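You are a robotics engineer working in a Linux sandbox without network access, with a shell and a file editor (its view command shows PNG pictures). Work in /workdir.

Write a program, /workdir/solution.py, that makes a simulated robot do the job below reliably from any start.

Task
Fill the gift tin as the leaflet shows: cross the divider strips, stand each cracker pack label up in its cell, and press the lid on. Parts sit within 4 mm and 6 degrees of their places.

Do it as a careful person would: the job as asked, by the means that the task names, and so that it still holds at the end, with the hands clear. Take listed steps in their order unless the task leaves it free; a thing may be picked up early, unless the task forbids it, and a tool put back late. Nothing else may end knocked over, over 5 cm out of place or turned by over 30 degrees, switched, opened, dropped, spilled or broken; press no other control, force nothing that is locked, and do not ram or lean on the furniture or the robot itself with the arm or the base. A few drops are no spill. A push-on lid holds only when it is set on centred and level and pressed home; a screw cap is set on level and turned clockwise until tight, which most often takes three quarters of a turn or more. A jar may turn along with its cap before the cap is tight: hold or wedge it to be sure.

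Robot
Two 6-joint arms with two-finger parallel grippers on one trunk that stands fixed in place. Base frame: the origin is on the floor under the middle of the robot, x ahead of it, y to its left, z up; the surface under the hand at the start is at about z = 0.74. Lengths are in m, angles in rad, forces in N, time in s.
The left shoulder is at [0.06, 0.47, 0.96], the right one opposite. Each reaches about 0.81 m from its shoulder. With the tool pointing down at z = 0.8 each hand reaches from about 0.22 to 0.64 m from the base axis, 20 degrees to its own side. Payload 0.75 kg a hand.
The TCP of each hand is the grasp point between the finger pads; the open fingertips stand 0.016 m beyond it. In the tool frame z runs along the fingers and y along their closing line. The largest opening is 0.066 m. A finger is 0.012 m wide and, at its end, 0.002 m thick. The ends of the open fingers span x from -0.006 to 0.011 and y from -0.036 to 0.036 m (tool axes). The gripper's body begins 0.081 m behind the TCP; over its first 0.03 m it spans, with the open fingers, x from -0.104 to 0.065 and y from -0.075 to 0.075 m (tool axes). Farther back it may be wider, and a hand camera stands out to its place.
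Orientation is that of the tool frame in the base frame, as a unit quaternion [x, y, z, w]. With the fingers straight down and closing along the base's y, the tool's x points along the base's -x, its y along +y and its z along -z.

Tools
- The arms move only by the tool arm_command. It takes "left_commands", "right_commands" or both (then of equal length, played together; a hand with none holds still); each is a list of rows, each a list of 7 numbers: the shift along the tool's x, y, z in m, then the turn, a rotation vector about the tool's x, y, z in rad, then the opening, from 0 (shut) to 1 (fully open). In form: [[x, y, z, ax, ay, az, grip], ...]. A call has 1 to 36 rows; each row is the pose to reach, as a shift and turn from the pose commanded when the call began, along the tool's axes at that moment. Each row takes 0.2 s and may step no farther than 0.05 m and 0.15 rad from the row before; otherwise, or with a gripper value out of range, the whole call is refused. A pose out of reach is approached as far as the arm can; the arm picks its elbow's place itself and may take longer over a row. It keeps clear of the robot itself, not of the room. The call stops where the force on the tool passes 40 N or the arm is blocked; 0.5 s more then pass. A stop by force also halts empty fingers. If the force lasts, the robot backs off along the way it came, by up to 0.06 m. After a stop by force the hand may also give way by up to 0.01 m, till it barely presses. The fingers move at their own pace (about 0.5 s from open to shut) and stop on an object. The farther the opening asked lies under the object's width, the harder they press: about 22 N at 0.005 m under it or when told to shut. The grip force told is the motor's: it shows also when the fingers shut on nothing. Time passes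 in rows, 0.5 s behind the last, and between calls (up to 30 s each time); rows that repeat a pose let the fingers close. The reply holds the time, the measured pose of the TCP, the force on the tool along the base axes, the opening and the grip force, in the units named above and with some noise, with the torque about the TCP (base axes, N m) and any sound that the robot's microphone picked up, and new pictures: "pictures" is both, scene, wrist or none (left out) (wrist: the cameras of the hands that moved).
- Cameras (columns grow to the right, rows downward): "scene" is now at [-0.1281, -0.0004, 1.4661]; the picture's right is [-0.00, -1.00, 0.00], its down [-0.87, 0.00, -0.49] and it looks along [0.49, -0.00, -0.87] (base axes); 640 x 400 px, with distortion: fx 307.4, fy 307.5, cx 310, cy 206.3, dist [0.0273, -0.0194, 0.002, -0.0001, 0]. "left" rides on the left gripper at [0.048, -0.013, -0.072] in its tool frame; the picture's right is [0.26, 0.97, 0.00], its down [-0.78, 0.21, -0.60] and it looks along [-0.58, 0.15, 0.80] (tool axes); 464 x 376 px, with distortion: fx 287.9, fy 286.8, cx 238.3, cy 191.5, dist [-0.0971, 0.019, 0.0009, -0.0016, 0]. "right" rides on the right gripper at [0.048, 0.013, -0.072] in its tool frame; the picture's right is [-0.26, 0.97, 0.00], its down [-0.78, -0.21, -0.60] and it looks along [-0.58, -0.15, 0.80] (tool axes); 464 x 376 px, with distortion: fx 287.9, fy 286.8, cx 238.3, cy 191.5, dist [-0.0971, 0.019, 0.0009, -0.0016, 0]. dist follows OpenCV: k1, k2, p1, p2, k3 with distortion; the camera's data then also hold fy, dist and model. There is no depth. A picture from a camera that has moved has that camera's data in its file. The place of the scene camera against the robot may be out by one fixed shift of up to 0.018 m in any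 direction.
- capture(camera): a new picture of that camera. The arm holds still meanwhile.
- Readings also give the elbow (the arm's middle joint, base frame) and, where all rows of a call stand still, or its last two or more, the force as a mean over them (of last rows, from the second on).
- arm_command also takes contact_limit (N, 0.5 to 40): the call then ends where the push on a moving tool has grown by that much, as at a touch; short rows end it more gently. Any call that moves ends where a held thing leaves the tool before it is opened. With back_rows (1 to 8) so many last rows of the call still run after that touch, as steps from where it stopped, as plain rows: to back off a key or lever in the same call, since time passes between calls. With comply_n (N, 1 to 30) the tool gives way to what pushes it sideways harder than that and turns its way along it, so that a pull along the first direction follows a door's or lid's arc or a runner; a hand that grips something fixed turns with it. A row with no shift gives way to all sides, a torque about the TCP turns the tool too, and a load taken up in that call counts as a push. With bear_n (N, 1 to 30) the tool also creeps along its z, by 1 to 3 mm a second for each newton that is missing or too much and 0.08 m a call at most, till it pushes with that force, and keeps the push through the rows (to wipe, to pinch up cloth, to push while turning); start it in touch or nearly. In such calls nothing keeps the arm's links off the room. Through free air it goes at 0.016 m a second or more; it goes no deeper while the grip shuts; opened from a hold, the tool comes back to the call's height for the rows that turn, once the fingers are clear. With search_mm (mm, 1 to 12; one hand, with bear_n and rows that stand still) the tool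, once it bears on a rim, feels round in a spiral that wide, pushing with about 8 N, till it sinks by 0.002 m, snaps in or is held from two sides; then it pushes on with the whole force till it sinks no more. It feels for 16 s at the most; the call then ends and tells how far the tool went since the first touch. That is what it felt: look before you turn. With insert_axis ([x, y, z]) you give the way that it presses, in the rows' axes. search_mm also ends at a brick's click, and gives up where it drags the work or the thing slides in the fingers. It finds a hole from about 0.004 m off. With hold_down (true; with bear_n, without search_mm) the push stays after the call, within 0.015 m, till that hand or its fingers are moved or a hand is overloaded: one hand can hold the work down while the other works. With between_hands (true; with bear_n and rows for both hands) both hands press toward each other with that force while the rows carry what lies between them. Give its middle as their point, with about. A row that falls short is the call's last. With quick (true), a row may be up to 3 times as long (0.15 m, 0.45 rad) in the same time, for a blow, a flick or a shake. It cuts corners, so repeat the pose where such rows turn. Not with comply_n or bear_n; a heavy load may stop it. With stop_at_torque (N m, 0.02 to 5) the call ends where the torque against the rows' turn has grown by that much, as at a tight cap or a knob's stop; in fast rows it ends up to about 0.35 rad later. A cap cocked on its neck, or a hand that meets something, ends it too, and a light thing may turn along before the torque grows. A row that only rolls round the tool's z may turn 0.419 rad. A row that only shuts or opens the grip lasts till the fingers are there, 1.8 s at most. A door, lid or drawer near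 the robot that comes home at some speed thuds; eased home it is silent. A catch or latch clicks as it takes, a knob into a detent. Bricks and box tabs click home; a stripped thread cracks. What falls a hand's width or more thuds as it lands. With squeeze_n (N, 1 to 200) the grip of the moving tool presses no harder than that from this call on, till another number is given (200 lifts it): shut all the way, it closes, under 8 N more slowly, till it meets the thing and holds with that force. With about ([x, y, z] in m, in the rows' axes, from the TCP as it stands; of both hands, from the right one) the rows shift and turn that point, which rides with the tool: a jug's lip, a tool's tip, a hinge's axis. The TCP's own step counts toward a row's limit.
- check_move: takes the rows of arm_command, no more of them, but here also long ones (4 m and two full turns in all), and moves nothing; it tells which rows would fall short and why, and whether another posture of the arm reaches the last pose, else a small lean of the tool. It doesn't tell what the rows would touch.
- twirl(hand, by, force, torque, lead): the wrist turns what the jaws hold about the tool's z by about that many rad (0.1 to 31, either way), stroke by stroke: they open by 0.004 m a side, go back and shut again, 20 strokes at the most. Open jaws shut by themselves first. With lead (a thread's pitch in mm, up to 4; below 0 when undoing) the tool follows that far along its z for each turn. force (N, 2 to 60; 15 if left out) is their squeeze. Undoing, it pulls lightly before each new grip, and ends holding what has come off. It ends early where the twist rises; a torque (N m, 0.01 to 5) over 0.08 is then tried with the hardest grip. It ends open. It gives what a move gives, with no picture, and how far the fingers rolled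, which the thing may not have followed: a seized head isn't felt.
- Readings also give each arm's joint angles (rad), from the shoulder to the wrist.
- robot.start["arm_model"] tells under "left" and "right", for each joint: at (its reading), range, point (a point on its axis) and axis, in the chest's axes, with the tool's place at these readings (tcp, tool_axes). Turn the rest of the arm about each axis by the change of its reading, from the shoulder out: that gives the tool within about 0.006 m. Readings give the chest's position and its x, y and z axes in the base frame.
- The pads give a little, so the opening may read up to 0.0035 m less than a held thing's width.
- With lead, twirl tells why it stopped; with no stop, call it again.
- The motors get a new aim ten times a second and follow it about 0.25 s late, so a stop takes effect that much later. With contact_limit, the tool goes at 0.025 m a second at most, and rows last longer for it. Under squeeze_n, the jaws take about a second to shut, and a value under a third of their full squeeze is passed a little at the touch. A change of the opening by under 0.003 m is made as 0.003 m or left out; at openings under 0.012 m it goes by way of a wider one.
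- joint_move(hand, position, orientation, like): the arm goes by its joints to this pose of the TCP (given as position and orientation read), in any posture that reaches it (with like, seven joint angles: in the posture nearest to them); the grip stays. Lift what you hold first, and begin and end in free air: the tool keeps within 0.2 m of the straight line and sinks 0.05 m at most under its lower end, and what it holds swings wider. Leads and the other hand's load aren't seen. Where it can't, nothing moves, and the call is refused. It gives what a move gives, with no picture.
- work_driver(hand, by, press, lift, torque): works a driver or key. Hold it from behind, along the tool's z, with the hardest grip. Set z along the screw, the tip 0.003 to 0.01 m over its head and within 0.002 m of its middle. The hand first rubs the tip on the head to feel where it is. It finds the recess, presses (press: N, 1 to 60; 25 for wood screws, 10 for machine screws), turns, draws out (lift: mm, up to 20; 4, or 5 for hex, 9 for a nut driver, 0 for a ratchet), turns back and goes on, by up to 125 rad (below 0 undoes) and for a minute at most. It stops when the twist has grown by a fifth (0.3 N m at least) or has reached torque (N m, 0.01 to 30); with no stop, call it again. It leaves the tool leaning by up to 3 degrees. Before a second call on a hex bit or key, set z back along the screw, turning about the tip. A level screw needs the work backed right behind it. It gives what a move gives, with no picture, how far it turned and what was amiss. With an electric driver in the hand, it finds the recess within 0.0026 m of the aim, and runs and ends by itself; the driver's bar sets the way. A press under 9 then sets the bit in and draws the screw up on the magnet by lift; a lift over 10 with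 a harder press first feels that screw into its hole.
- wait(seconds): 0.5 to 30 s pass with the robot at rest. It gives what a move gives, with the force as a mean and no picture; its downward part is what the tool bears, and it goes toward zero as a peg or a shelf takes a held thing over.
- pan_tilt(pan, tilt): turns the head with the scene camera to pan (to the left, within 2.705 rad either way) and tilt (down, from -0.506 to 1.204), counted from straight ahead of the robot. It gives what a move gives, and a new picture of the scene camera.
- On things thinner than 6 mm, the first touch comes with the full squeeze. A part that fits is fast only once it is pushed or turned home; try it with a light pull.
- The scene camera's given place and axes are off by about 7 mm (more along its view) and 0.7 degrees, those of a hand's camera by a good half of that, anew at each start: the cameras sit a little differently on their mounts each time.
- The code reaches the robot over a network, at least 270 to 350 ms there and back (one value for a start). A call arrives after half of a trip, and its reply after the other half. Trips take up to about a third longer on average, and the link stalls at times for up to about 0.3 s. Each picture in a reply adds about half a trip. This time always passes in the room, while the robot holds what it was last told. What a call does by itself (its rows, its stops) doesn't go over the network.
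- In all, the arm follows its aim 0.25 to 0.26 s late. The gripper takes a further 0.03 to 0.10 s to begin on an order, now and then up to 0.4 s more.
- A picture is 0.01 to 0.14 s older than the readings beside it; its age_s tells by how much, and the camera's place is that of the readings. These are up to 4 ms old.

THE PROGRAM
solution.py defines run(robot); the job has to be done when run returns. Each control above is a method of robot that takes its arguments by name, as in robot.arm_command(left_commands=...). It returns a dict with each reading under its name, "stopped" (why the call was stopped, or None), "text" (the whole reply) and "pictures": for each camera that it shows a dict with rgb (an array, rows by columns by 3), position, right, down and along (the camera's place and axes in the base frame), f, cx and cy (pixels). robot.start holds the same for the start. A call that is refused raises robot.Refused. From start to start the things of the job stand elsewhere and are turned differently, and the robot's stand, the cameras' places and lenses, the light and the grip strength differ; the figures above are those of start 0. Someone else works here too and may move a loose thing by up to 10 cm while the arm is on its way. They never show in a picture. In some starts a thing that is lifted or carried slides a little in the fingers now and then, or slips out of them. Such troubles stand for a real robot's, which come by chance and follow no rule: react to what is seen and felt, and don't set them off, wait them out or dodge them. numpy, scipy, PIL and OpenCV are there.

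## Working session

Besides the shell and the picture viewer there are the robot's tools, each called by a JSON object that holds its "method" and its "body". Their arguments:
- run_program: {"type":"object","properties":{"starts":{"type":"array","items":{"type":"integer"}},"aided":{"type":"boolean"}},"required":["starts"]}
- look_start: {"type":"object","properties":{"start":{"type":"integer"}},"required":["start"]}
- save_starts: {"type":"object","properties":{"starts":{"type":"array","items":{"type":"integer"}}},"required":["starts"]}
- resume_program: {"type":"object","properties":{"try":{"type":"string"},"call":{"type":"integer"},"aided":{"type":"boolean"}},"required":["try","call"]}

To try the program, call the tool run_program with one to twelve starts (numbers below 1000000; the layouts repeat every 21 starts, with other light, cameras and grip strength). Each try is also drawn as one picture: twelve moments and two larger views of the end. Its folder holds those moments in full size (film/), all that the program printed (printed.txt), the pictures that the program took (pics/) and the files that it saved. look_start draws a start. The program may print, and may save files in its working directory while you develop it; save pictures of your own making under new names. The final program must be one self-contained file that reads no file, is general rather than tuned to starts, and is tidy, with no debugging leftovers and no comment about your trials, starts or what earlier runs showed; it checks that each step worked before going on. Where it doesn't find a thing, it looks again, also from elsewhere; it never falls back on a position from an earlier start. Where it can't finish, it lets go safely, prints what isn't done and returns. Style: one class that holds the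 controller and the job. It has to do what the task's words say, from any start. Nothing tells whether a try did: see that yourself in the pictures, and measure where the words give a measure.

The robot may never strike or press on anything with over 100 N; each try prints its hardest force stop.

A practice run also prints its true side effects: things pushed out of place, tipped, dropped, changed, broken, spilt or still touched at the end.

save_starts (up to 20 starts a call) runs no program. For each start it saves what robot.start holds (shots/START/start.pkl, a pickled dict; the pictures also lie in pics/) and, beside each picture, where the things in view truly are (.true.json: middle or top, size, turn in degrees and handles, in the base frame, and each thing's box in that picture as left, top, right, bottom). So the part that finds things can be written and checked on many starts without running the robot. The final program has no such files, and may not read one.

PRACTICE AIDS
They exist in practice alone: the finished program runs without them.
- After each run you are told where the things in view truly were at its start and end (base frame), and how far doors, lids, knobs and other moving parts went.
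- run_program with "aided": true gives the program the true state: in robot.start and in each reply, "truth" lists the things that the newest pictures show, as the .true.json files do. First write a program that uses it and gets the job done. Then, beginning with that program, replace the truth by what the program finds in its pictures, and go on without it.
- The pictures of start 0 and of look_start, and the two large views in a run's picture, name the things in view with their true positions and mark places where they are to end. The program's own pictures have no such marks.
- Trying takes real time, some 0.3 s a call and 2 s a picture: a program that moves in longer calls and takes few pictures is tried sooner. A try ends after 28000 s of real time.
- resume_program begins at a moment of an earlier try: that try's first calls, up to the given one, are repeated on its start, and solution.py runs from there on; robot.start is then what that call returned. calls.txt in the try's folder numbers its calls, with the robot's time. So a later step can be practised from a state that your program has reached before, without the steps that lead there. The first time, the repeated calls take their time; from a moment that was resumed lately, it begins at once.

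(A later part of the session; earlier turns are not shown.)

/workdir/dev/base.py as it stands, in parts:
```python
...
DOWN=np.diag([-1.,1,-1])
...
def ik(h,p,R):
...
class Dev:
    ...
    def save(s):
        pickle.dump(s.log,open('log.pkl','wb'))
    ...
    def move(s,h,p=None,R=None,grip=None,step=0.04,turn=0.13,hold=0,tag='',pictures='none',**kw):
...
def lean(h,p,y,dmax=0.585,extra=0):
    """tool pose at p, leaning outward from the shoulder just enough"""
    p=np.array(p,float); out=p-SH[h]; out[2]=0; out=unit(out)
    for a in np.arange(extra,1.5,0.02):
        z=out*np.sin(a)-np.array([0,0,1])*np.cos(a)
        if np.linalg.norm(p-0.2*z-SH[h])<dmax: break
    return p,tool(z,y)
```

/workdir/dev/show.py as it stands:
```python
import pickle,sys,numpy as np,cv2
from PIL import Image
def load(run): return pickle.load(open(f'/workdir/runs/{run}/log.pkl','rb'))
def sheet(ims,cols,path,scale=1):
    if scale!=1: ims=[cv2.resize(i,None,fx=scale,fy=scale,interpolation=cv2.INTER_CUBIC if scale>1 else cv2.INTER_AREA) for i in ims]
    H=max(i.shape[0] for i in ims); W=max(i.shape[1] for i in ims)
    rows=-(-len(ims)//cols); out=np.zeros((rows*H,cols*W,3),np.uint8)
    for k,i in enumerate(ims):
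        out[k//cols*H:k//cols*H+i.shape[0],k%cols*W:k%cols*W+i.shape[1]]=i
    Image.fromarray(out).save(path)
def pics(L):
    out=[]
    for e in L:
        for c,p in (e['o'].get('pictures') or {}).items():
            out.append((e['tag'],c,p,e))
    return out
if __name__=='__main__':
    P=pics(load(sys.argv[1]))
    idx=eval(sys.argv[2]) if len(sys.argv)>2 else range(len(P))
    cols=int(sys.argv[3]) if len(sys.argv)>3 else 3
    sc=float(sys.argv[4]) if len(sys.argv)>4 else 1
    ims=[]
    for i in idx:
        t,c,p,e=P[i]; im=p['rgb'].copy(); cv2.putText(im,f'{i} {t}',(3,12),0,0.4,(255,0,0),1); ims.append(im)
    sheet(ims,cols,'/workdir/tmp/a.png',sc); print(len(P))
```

{"method": "run_program", "body": {"starts": [2], "aided": true}}

```text
start 2: the program ran to its end; ended at 38 s after 25 calls; force stops 0; side effects: none; picture: runs/005_start2/film.png
truly, at the start (base frame, m): gift tin middle [0.484, 0.036, 0.772], turned -90.0 degrees; divider strip middle [0.502, -0.088, 0.765], turned 2.0 degrees; divider strip middle [0.503, -0.122, 0.765], turned 2.0 degrees; divider strip middle [0.504, -0.156, 0.765], turned 2.0 degrees; divider strip middle [0.505, -0.19, 0.765], turned 2.0 degrees; seaweed cracker pack middle [0.456, 0.184, 0.767], turned -112.0 degrees; soy cracker pack middle [0.708, 0.363, 0.767], turned 105.0 degrees; soy cracker pack middle [0.472, 0.326, 0.767], turned 49.0 degrees; soy cracker pack middle [0.658, 0.177, 0.767], turned -7.0 degrees; seaweed cracker pack middle [0.311, 0.073, 0.767], turned -180.0 degrees; shrimp cracker pack middle [0.609, 0.356, 0.767], turned 104.0 degrees; seaweed cracker pack middle [0.572, 0.182, 0.767], turned -167.0 degrees; seaweed cracker pack middle [0.643, 0.281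, 0.767], turned -175.0 degrees; soy cracker pack middle [0.365, 0.238, 0.767], turned 138.0 degrees; tin lid middle [0.517, -0.341, 0.794], turned -82.0 degrees; strip rack middle [0.503, -0.139, 0.749], turned -88.0 degrees
truly, at the end (base frame, m): gift tin middle [0.484, 0.036, 0.772], turned -90.0 degrees; divider strip middle [0.502, -0.088, 0.765], turned 2.0 degrees; divider strip middle [0.503, -0.122, 0.765], turned 2.0 degrees; divider strip middle [0.504, -0.156, 0.765], turned 2.0 degrees; divider strip middle [0.505, -0.19, 0.765], turned 2.0 degrees; seaweed cracker pack middle [0.456, 0.184, 0.767], turned -112.0 degrees; soy cracker pack middle [0.708, 0.363, 0.767], turned 105.0 degrees; soy cracker pack middle [0.472, 0.326, 0.767], turned 49.0 degrees; soy cracker pack middle [0.658, 0.177, 0.767], turned -7.0 degrees; seaweed cracker pack middle [0.311, 0.073, 0.767], turned -180.0 degrees; shrimp cracker pack middle [0.609, 0.356, 0.767], turned 104.0 degrees; seaweed cracker pack middle [0.572, 0.182, 0.767], turned -167.0 degrees; seaweed cracker pack middle [0.643, 0.281, 0.767], turned -175.0 degrees; soy cracker pack middle [0.365, 0.238, 0.767], turned 138.0 degrees; tin lid middle [0.517, -0.341, 0.794], turned -82.0 degrees; leaflet middle [0.814, 0.083, 0.873], turned -89.0 degrees
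p=None
lid [ 0.476 -0.34   0.964] [-0.38  0.18 -0.91] 0.534014005336172
lid        r t=9.8 cmd=[ 0.4759 -0.3396  0.964 ] err=[-2.1  0.7 -1.8] rot=[0.7 0.3 0.2] F=[-16.0, -2.9, -3.1] op=0.066 gf=0.0 stop=None
lid2 [ 0.335 -0.381  0.849] [ 0.43  0.54 -0.73] 0.19362615544576764
lid2       r t=12.9 cmd=[ 0.335  -0.3808  0.8493] err=[2.9 3.9 3.1] rot=[ 0.9 -0.4  0. ] F=[2.9, 0.4, 4.6] op=0.066 gf=0.0 stop=None
lid [ 0.44  -0.34   0.922] [-0.1   0.18 -0.98] 0.4407518987781454
lid        r t=15.6 cmd=[ 0.44   -0.3397  0.9222] err=[-3.2  0.7 -0.7] rot=[ 1.1  0.2 -0. ] F=[-10.7, -3.0, -1.5] op=0.066 gf=0.2 stop=None
rack [ 0.464 -0.139  0.876] [-0.3   0.19 -0.93] 0.5574964239850687
rack       r t=18.3 cmd=[ 0.4635 -0.1389  0.8757] err=[-2.5  1.2  0.5] rot=[0.3 0.3 0.3] F=[-16.0, -10.6, 0.1] op=0.066 gf=0.0 stop=None
rack2 [ 0.488 -0.219  0.859] [-0.25  0.12 -0.96] 0.537126265295443
rack2      r t=22.1 cmd=[ 0.4878 -0.2189  0.8594] err=[ -2.8   1.6 -10.8] rot=[-0.2  1.7 -0.1] F=[17.9, 8.0, -3.9] op=0.066 gf=0.1 stop=None
rack3 [ 0.42  -0.139  0.837] [ 0.18  0.19 -0.96] 0.44256382180702963
rack3      r t=25.6 cmd=[ 0.4205 -0.1388  0.8368] err=[-2.1  0.8 -7.9] rot=[-0.4  1.1  0. ] F=[11.2, 9.5, -4.6] op=0.066 gf=0.0 stop=None
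tin [ 0.427 -0.014  0.901] [-0.21  0.02 -0.98] 0.6248857164898026
tin        r t=28.3 cmd=[ 0.4274 -0.0145  0.9009] err=[ -1.4 -12.2  -5.3] rot=[ 1.  -1.6 -4.7] F=[-5.8, -5.0, 1.2] op=0.066 gf=0.0 stop=None
REACH ['right hand out of reach, approached as far as the arm can: row 7 (row 7: the arm is stretched; short by 0.015 m and 0.087 rad)']
tin2 [0.456 0.027 0.841] [-0.17 -0.02 -0.99] 0.6644653328140352
tin2       r t=29.9 cmd=[0.4564 0.0271 0.8407] err=[-30.  -53.3  54.5] rot=[ 6.7  0.6 13.9] F=[-3.8, -3.8, 1.4] op=0.066 gf=0.0 stop=None
REACH ['right hand out of reach, approached as far as the arm can: row 1 (row 1: the arm is stretched; short by 0.027 m and 0.087 rad)']
leaf [ 0.6  -0.02  0.95] [ 0.76  0.25 -0.6 ] 0.5685170253256123
leaf       r t=33.4 cmd=[ 0.6  -0.02  0.95] err=[-2.3 -2.5 -1.9] rot=[-0.1  0.6 -0.1] F=[-11.6, -12.4, 1.2] op=0.066 gf=0.0 stop=None
leaf2 [ 0.64 -0.05  0.93] [ 0.81  0.3  -0.51] 0.5560962904195325
leaf2      r t=35.3 cmd=[ 0.64 -0.05  0.93] err=[ 0.4 -1.4  3.6] rot=[0.5 0.2 0. ] F=[1.7, 1.4, 3.4] op=0.066 gf=0.0 stop=None
leaf3 [0.6  0.02 0.93] [ 0.72  0.46 -0.52] 0.5655308477455885
leaf3      r t=37.4 cmd=[0.6  0.02 0.93] err=[-3.5  0.2 -3.4] rot=[-0.1  0.6 -0.1] F=[-13.3, -13.4, 1.6] op=0.066 gf=0.1 stop=None
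```

```bash
cd /workdir; python3 dev/show.py 005_start2 "range(4,13)" 3; cp tmp/a.png tmp/b.png; python3 - <<'E'
import sys; sys.path.insert(0,'dev')
from show import *
P=pics(load('005_start2'))
sheet([P[i][2]['rgb'][::-1,::-1].copy() for i in (12,13,14)],2,'tmp/a.png',1.7)
E
```

```text
15
```

View /workdir/tmp/b.png

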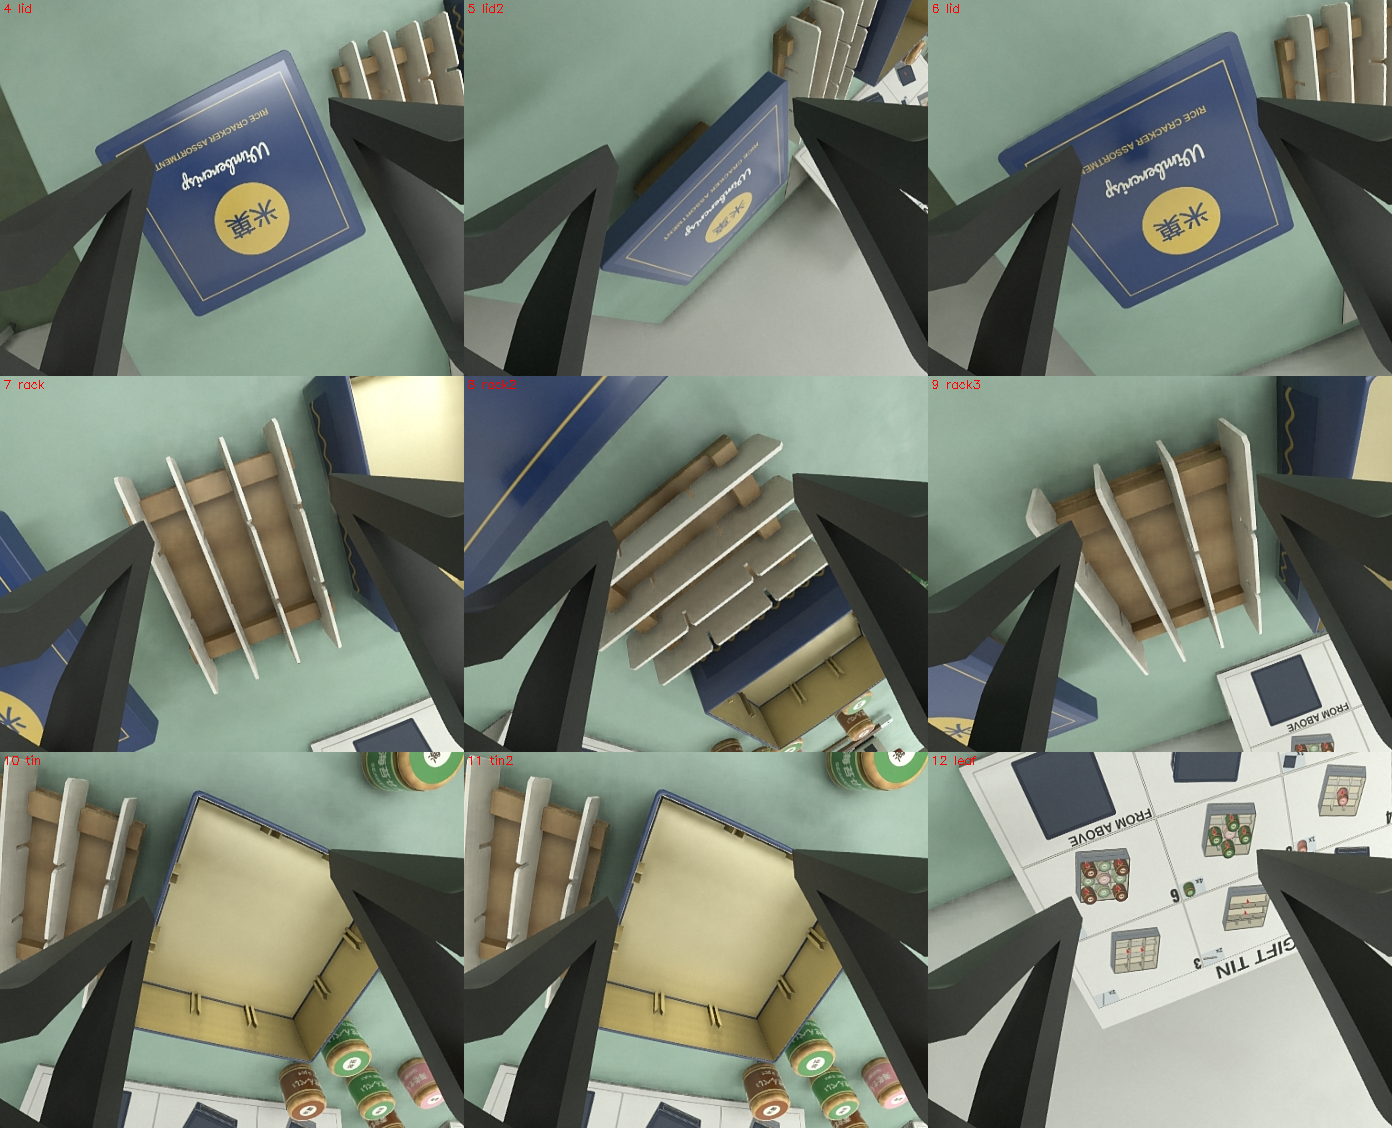

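View /workdir/tmp/a.png

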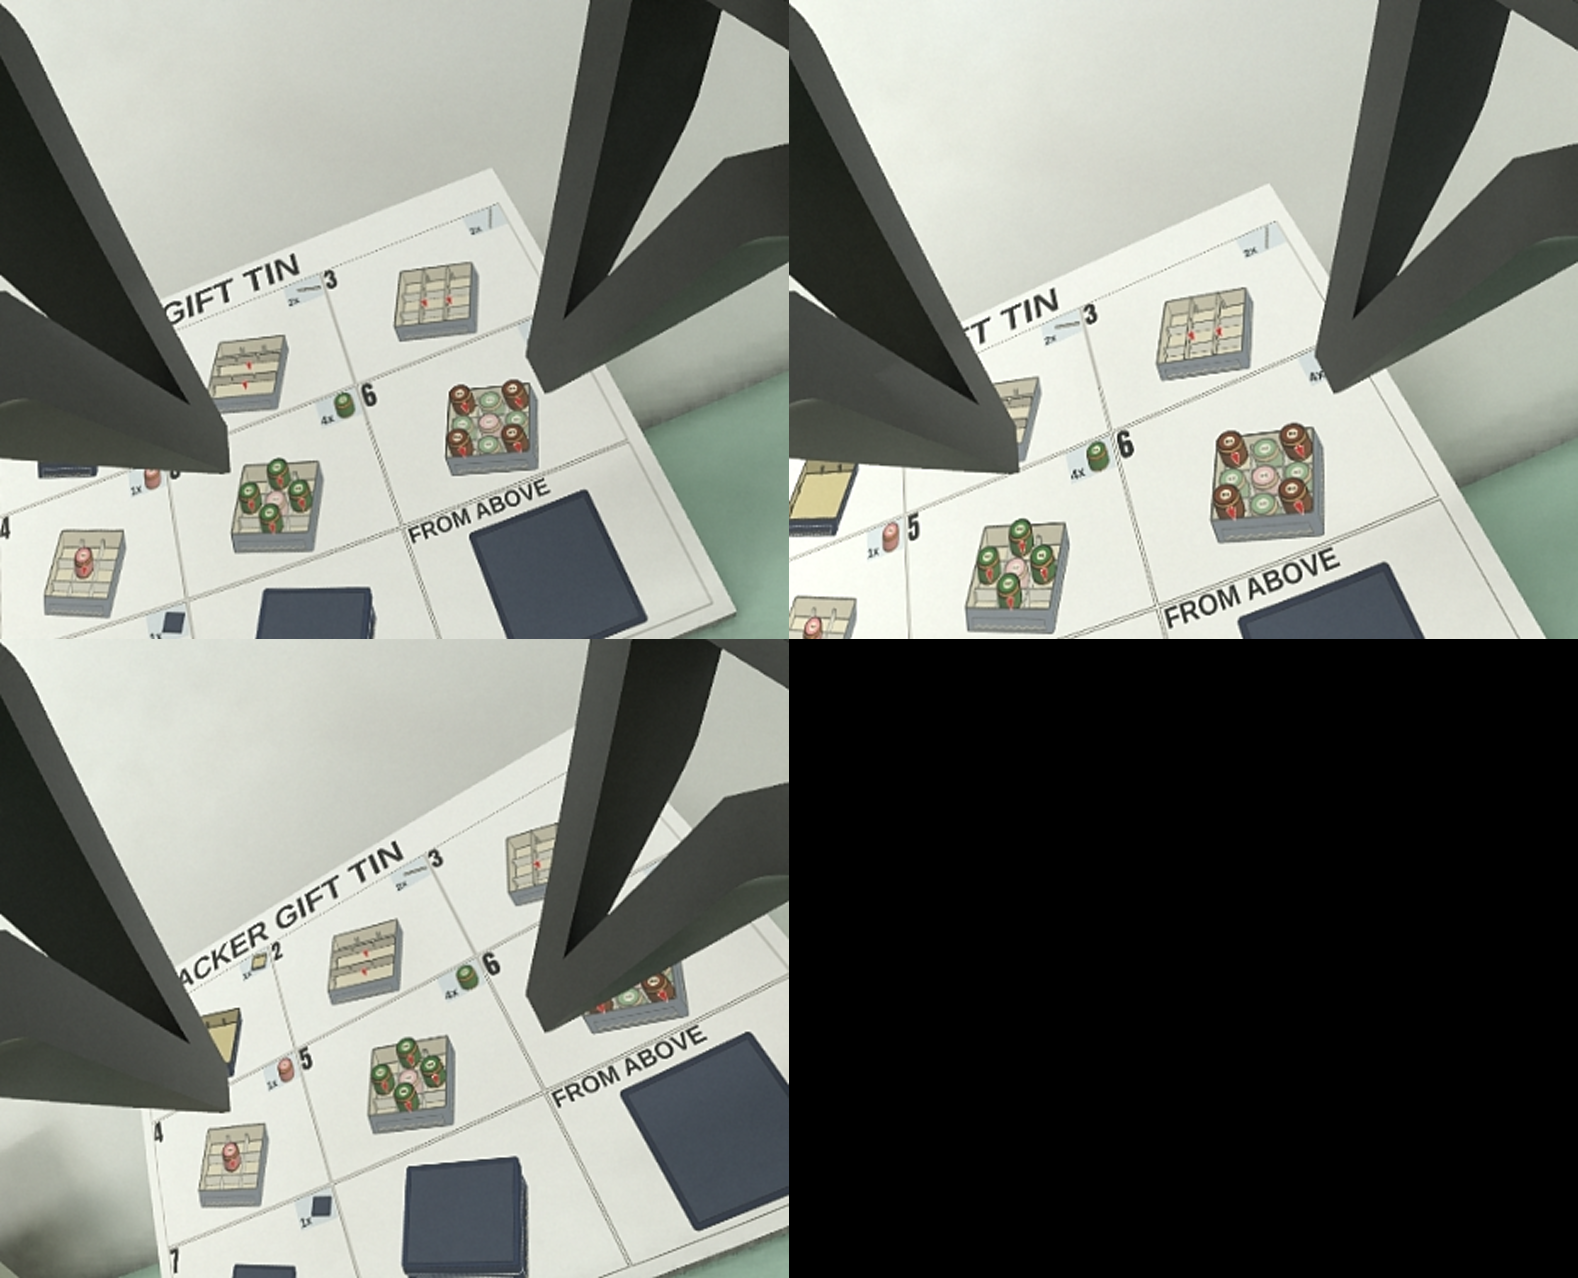

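View /workdir/runs/005_start2/film.png

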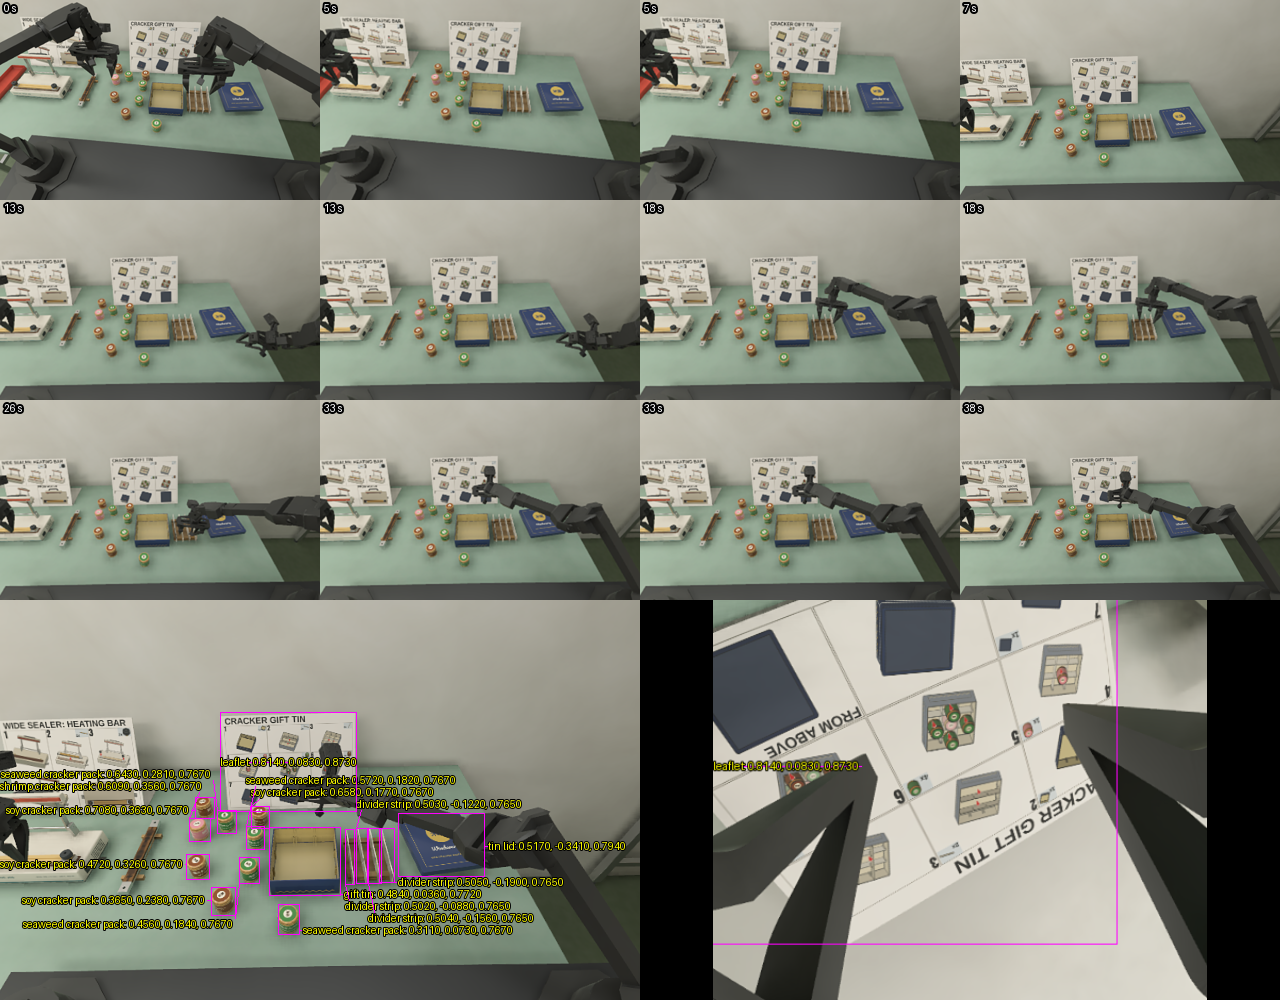

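```bash
cd /workdir; ls -la runs/005_start2/film; python3 -c "
from PIL import Image
import glob
for f in sorted(glob.glob('runs/005_start2/film/*.png'))[-3:]: print(f,Image.open(f).size)"
```

```text
total 2480
drwxr-xr-x 2 agent agent   4096 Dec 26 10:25 .
drwxr-xr-x 4 agent agent   4096 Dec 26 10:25 ..
-rw-r--r-- 1 agent agent 244131 Jan  1  1970 00_0s.png
-rw-r--r-- 1 agent agent 212151 Jan  1  1970 01_5s.png
-rw-r--r-- 1 agent agent 212151 Jan  1  1970 02_5s.png
-rw-r--r-- 1 agent agent 213904 Jan  1  1970 03_7s.png
-rw-r--r-- 1 agent agent 198737 Jan  1  1970 04_13s.png
-rw-r--r-- 1 agent agent 198737 Jan  1  1970 05_13s.png
-rw-r--r-- 1 agent agent 202071 Jan  1  1970 06_18s.png
-rw-r--r-- 1 agent agent 202071 Jan  1  1970 07_18s.png
-rw-r--r-- 1 agent agent 196967 Jan  1  1970 08_26s.png
-rw-r--r-- 1 agent agent 201019 Jan  1  1970 09_33s.png
-rw-r--r-- 1 agent agent 201019 Jan  1  1970 10_33s.png
-rw-r--r-- 1 agent agent 219341 Jan  1  1970 11_38s.png
runs/005_start2/film/09_33s.png (640, 400)
runs/005_start2/film/10_33s.png (640, 400)
runs/005_start2/film/11_38s.png (640, 400)
```

```bash
cd /workdir; python3 - <<'E'
import sys; sys.path.insert(0,'dev')
from show import *
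P=pics(load('005_start2'))
sheet([P[10][2]['rgb'][20:340,110:464].copy()],1,'tmp/a.png',3.2)
sheet([P[8][2]['rgb'][40:376,110:420].copy()],1,'tmp/b.png',3.2)
E
```

```text
(no output)
```

View /workdir/tmp/a.png

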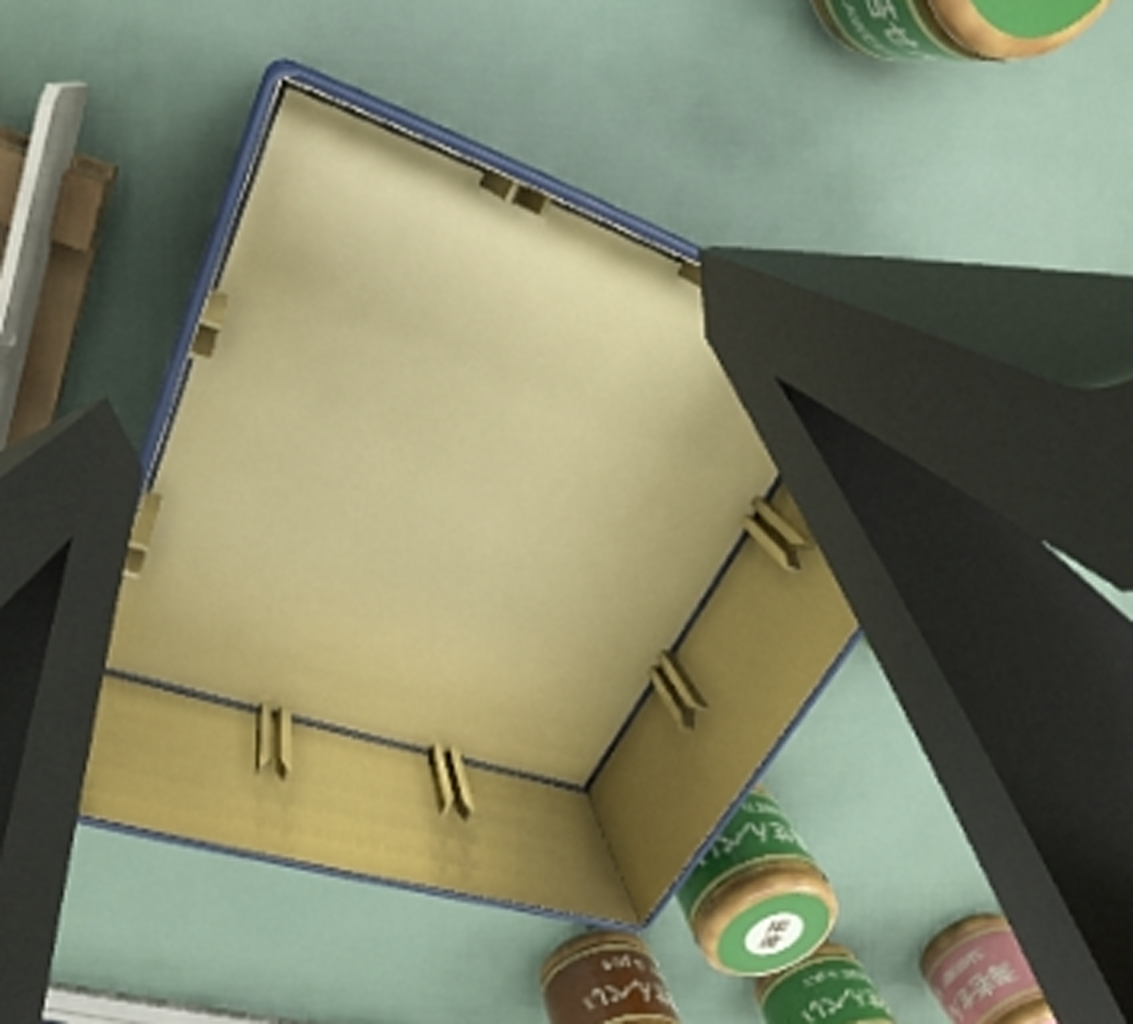

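View /workdir/tmp/b.png

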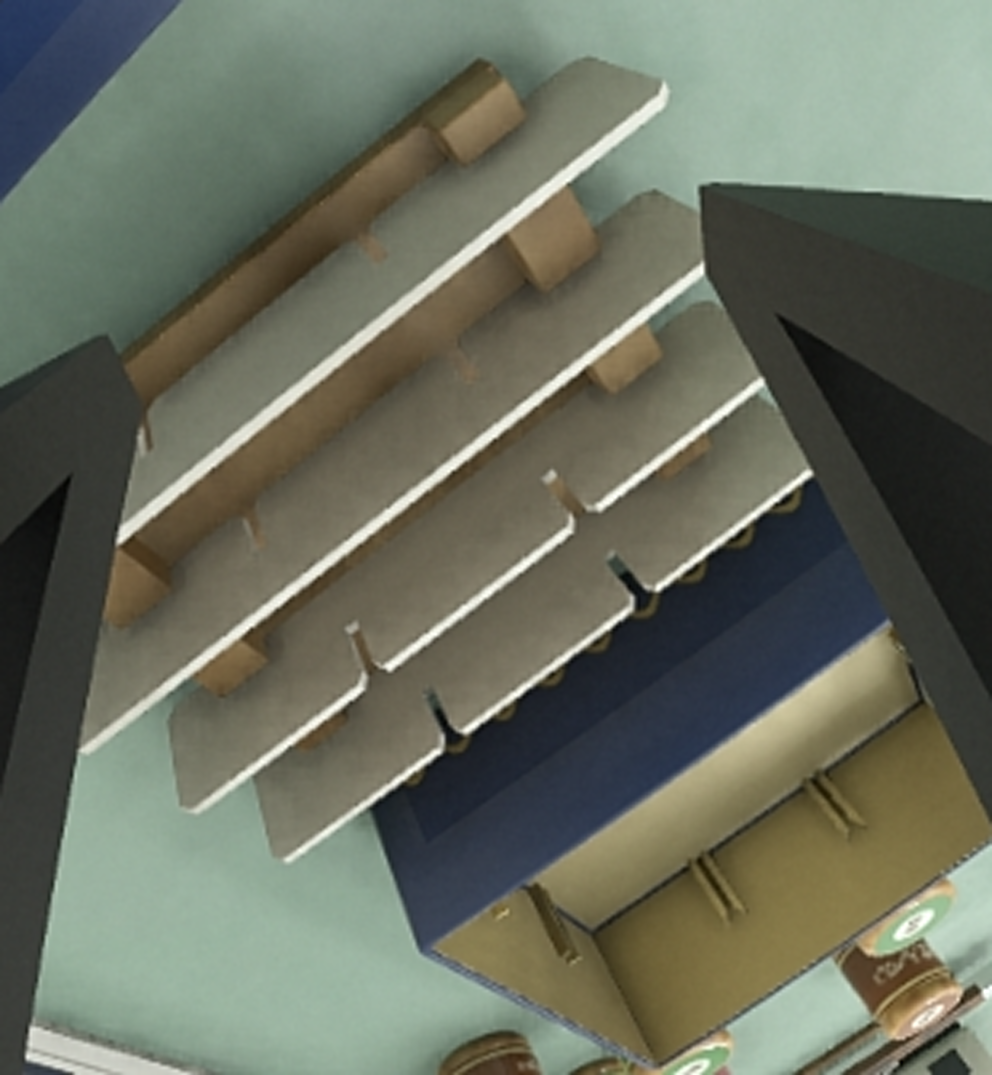

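```bash
cd /workdir; cat > dev/e2.py <<'E'
def run(robot):
    s=Dev(robot)
    try: go(s)
    finally: s.save()
def go(s):
    s.move('left',[0.25,0.5,1.1],DOWN)
    s.move('right',[0.3,-0.3,1.05],DOWN)
    def at(tag,p,R,h='right',grip=None):
        print(tag,np.round(p,3),np.round(R[:,2],2),ik(h,np.array(p),R)[1])
        s.move(h,p,R,tag=tag,hold=1,grip=grip,pictures='wrist')
    T=np.array([0.378,-0.005,0.74])
    at('t1',*lean('right',T+[-0.03,-0.03,0.2],[0,1,0]))
    at('t1',*lean('right',T+[-0.03,-0.03,0.2],[0,1,0]),grip=0.5)
    at('t1',*lean('right',T+[-0.03,-0.03,0.2],[0,1,0]),grip=0.0)
    at('t2',*lean('right',T+[-0.03,-0.0,0.13],[0,1,0]),grip=1)
    at('t3',*lean('right',T+[0.0,-0.0,0.09],[0,1,0]))
    at('t4',*lean('right',T+[0.0,-0.0,0.09],[-1,1,0]))
    at('t5',*lean('right',T+[0.0,-0.0,0.09],[-1,0,0]))
    at('t6',*lean('right',T+[0.0,0.03,0.09],[-1,0,0]))
    at('t6',*lean('right',T+[0.0,0.03,0.07],[-1,0,0]),grip=0.7)
    at('t7',*lean('right',T+[0.0,-0.03,0.15],[-1,0,0]),grip=1)
    at('t8',*lean('right',T+[0.0,0.05,0.15],[-1,0,0]))
    at('t8',*lean('right',T+[0.0,0.03,0.15],[-1,-1,0]))
    at('t8',*lean('right',T+[0.0,0.0,0.15],[-1,0,0]))
    # friction
    p,R=s.cmd['right']
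    for ax in range(3):
        for d in [2,2,2,-1,-1,-1,-1,-2,-2,-2,2,2]:
            p=p+np.eye(3)[ax]*d*0.001
            s.move('right',p,R,tag='fr%d'%ax)
    at('g0',*lean('right',T+[0.0,-0.0885,0.12],[0,1,0]),grip=0.6)
    at('g1',*lean('right',T+[0.0,-0.0885,0.06],[0,1,0]))
    s.move('right',grip=0,hold=3,tag='close',pictures='wrist')
    p,R=s.cmd['right']
    s.move('right',p+[0,0,0.02],step=0.01,tag='lift',hold=3,pictures='both')
    print(s.last['truth'][0])
    s.move('right',p+[-0.02,-0.09,0.02],step=0.01,tag='shift',pictures='both')
    print(s.last['truth'][0])
    s.move('right',p+[-0.02,-0.09,0.0],step=0.01,tag='down')
    s.move('right',grip=0.5,hold=3,tag='open')
    s.move('right',p+[-0.02,-0.09,0.1],step=0.02,tag='up',pictures='both')
E
cat dev/base.py dev/e2.py > solution.py
```

```text
(no output)
```

{"method": "run_program", "body": {"starts": [5], "aided": true}}

```text
start 5: the program ran to its end; ended at 90 s after 59 calls; force stops 0; side effects: none; picture: runs/006_start5/film.png
truly, at the start (base frame, m): gift tin middle [0.378, -0.005, 0.772], turned -93.0 degrees; divider strip middle [0.52, -0.135, 0.765], turned 4.0 degrees; divider strip middle [0.522, -0.169, 0.765], turned 4.0 degrees; divider strip middle [0.524, -0.203, 0.765], turned 4.0 degrees; divider strip middle [0.526, -0.237, 0.765], turned 4.0 degrees; seaweed cracker pack middle [0.597, -0.071, 0.767], turned -61.0 degrees; soy cracker pack middle [0.527, 0.188, 0.767], turned 48.0 degrees; soy cracker pack middle [0.34, 0.201, 0.767], turned 139.0 degrees; soy cracker pack middle [0.433, 0.182, 0.767], turned 23.0 degrees; seaweed cracker pack middle [0.386, 0.294, 0.767], turned -110.0 degrees; shrimp cracker pack middle [0.52, 0.103,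 0.767], turned 107.0 degrees; seaweed cracker pack middle [0.712, 0.239, 0.767], turned 156.0 degrees; seaweed cracker pack middle [0.648, 0.132, 0.767], turned -179.0 degrees; soy cracker pack middle [0.631, 0.282, 0.767], turned 13.0 degrees; tin lid middle [0.392, -0.387, 0.794], turned -61.0 degrees; scorched heating bar middle [0.53, 0.505, 0.758], turned 0.0 degrees
truly, at the end (base frame, m): gift tin middle [0.351, -0.099, 0.776], turned -91.0 degrees; divider strip middle [0.508, -0.166, 0.765], turned 20.0 degrees; divider strip middle [0.52, -0.198, 0.765], turned 20.0 degrees; divider strip middle [0.531, -0.23, 0.765], turned 20.0 degrees; divider strip middle [0.542, -0.262, 0.765], turned 20.0 degrees; seaweed cracker pack middle [0.597, -0.071, 0.767], turned -61.0 degrees; soy cracker pack middle [0.527, 0.188, 0.767], turned 48.0 degrees; soy cracker pack middle [0.34, 0.201, 0.767], turned 139.0 degrees; soy cracker pack middle [0.433, 0.182, 0.767], turned 23.0 degrees; seaweed cracker pack middle [0.386, 0.294, 0.767], turned -110.0 degrees; shrimp cracker pack middle [0.52, 0.103, 0.767], turned 107.0 degrees; seaweed cracker pack middle [0.712, 0.239, 0.767], turned 156.0 degrees; seaweed cracker pack middle [0.648, 0.132, 0.767], turned -179.0 degrees; soy cracker pack middle [0.631, 0.282, 0.767], turned 13.0 degrees; tin lid middle [0.392, -0.387, 0.794], turned -61.0 degrees; strip rack middle [0.525, -0.214, 0.749], turned -71.0 degrees
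9 gf=0.1 stop=None
fr2        r t=64.2 cmd=[ 0.378 -0.005  0.893] err=[  0.8  -6.  -15.4] rot=[-2.3  0.1  0.2] F=[-1.4, -1.8, -1.9] op=0.0659 gf=0.0 stop=None
fr2        r t=65.3 cmd=[ 0.378 -0.005  0.892] err=[  0.9  -5.7 -14.3] rot=[-2.3  0.   0.2] F=[-0.9, -1.2, 0.1] op=0.0659 gf=0.1 stop=None
fr2        r t=66.3 cmd=[ 0.378 -0.005  0.89 ] err=[  1.8  -4.6 -13.1] rot=[-1.9 -0.2  0.2] F=[7.5, 10.6, 2.0] op=0.0659 gf=0.0 stop=None
fr2        r t=67.4 cmd=[ 0.378 -0.005  0.888] err=[  1.9  -4.5 -11.9] rot=[-1.8 -0.3  0.2] F=[6.3, 9.9, 3.0] op=0.0659 gf=0.1 stop=None
fr2        r t=68.4 cmd=[ 0.378 -0.005  0.886] err=[  2.2  -4.1 -10.1] rot=[-1.7 -0.4  0.2] F=[5.1, 7.6, 3.3] op=0.0659 gf=0.1 stop=None
fr2        r t=69.5 cmd=[ 0.378 -0.005  0.888] err=[  1.9  -4.7 -12.9] rot=[-1.8 -0.3  0.2] F=[6.2, 9.2, 1.4] op=0.0659 gf=0.0 stop=None
fr2        r t=70.6 cmd=[ 0.378 -0.005  0.89 ] err=[  1.5  -5.2 -14.9] rot=[-2.  -0.2  0.2] F=[-3.5, -4.2, -1.7] op=0.0659 gf=0.1 stop=None
g0 [ 0.378 -0.094  0.86 ] [ 0.  0. -1.] 0.5028680244358354
g0         r t=74.2 cmd=[ 0.378  -0.0935  0.86  ] err=[ -0.6  -5.5 -17.8] rot=[-2.4  0.7  0.3] F=[11.3, 14.3, -3.4] op=0.04 gf=0.1 stop=None
g1 [ 0.378 -0.094  0.8  ] [ 0.  0. -1.] 0.4944453963786092
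g1         r t=75.9 cmd=[ 0.378  -0.0935  0.8   ] err=[ 1.6 -3.6 -3.1] rot=[-1.1 -0.3  0.3] F=[1.3, 1.6, 3.9] op=0.04 gf=0.0 stop=None
close      r t=77.9 cmd=[ 0.378  -0.0935  0.8   ] err=[ 1.4 -4.2 -4.1] rot=[-1.  -0.5 -0.9] F=[0.7, 0.6, 5.8] op=0.0026 gf=33.3 stop=None
lift       r t=80.2 cmd=[ 0.378  -0.0935  0.82  ] err=[ -2.1 -10.  -20.3] rot=[-2.6  0.8 -0.1] F=[1.4, 2.0, -7.6] op=0.0026 gf=33.3 stop=None
{'name': 'gift tin', 'centre': [0.371, -0.017, 0.774], 'size': [0.179, 0.179, 0.064], 'yaw': -92.0, 'tilt': 1, 'foot_top_z': [0.74, 0.808]}
shift      r t=83.4 cmd=[ 0.358  -0.1835  0.82  ] err=[ -3.2  -2.3 -13.6] rot=[-2.1  0.9  1.1] F=[9.2, 11.1, -7.3] op=0.0026 gf=33.1 stop=None
{'name': 'gift tin', 'centre': [0.347, -0.1, 0.779], 'size': [0.179, 0.179, 0.064], 'yaw': -90.0, 'tilt': 2, 'foot_top_z': [0.743, 0.815]}
down       r t=85.2 cmd=[ 0.358  -0.1835  0.8   ] err=[-0.8 -1.4  0.9] rot=[-1.1 -0.1  0.9] F=[-3.2, 0.9, 9.0] op=0.0026 gf=33.3 stop=None
open       r t=88.0 cmd=[ 0.358  -0.1835  0.8   ] err=[-0.9 -1.3  0.8] rot=[-1.1 -0.1  0.9] F=[0.4, 0.5, 0.2] op=0.0336 gf=0.0 stop=None
up         r t=89.8 cmd=[ 0.358  -0.1835  0.9   ] err=[ -1.4  -6.  -15.5] rot=[-2.4  0.8 -0.1] F=[1.3, 0.2, -7.1] op=0.0336 gf=0.0 stop=None
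```

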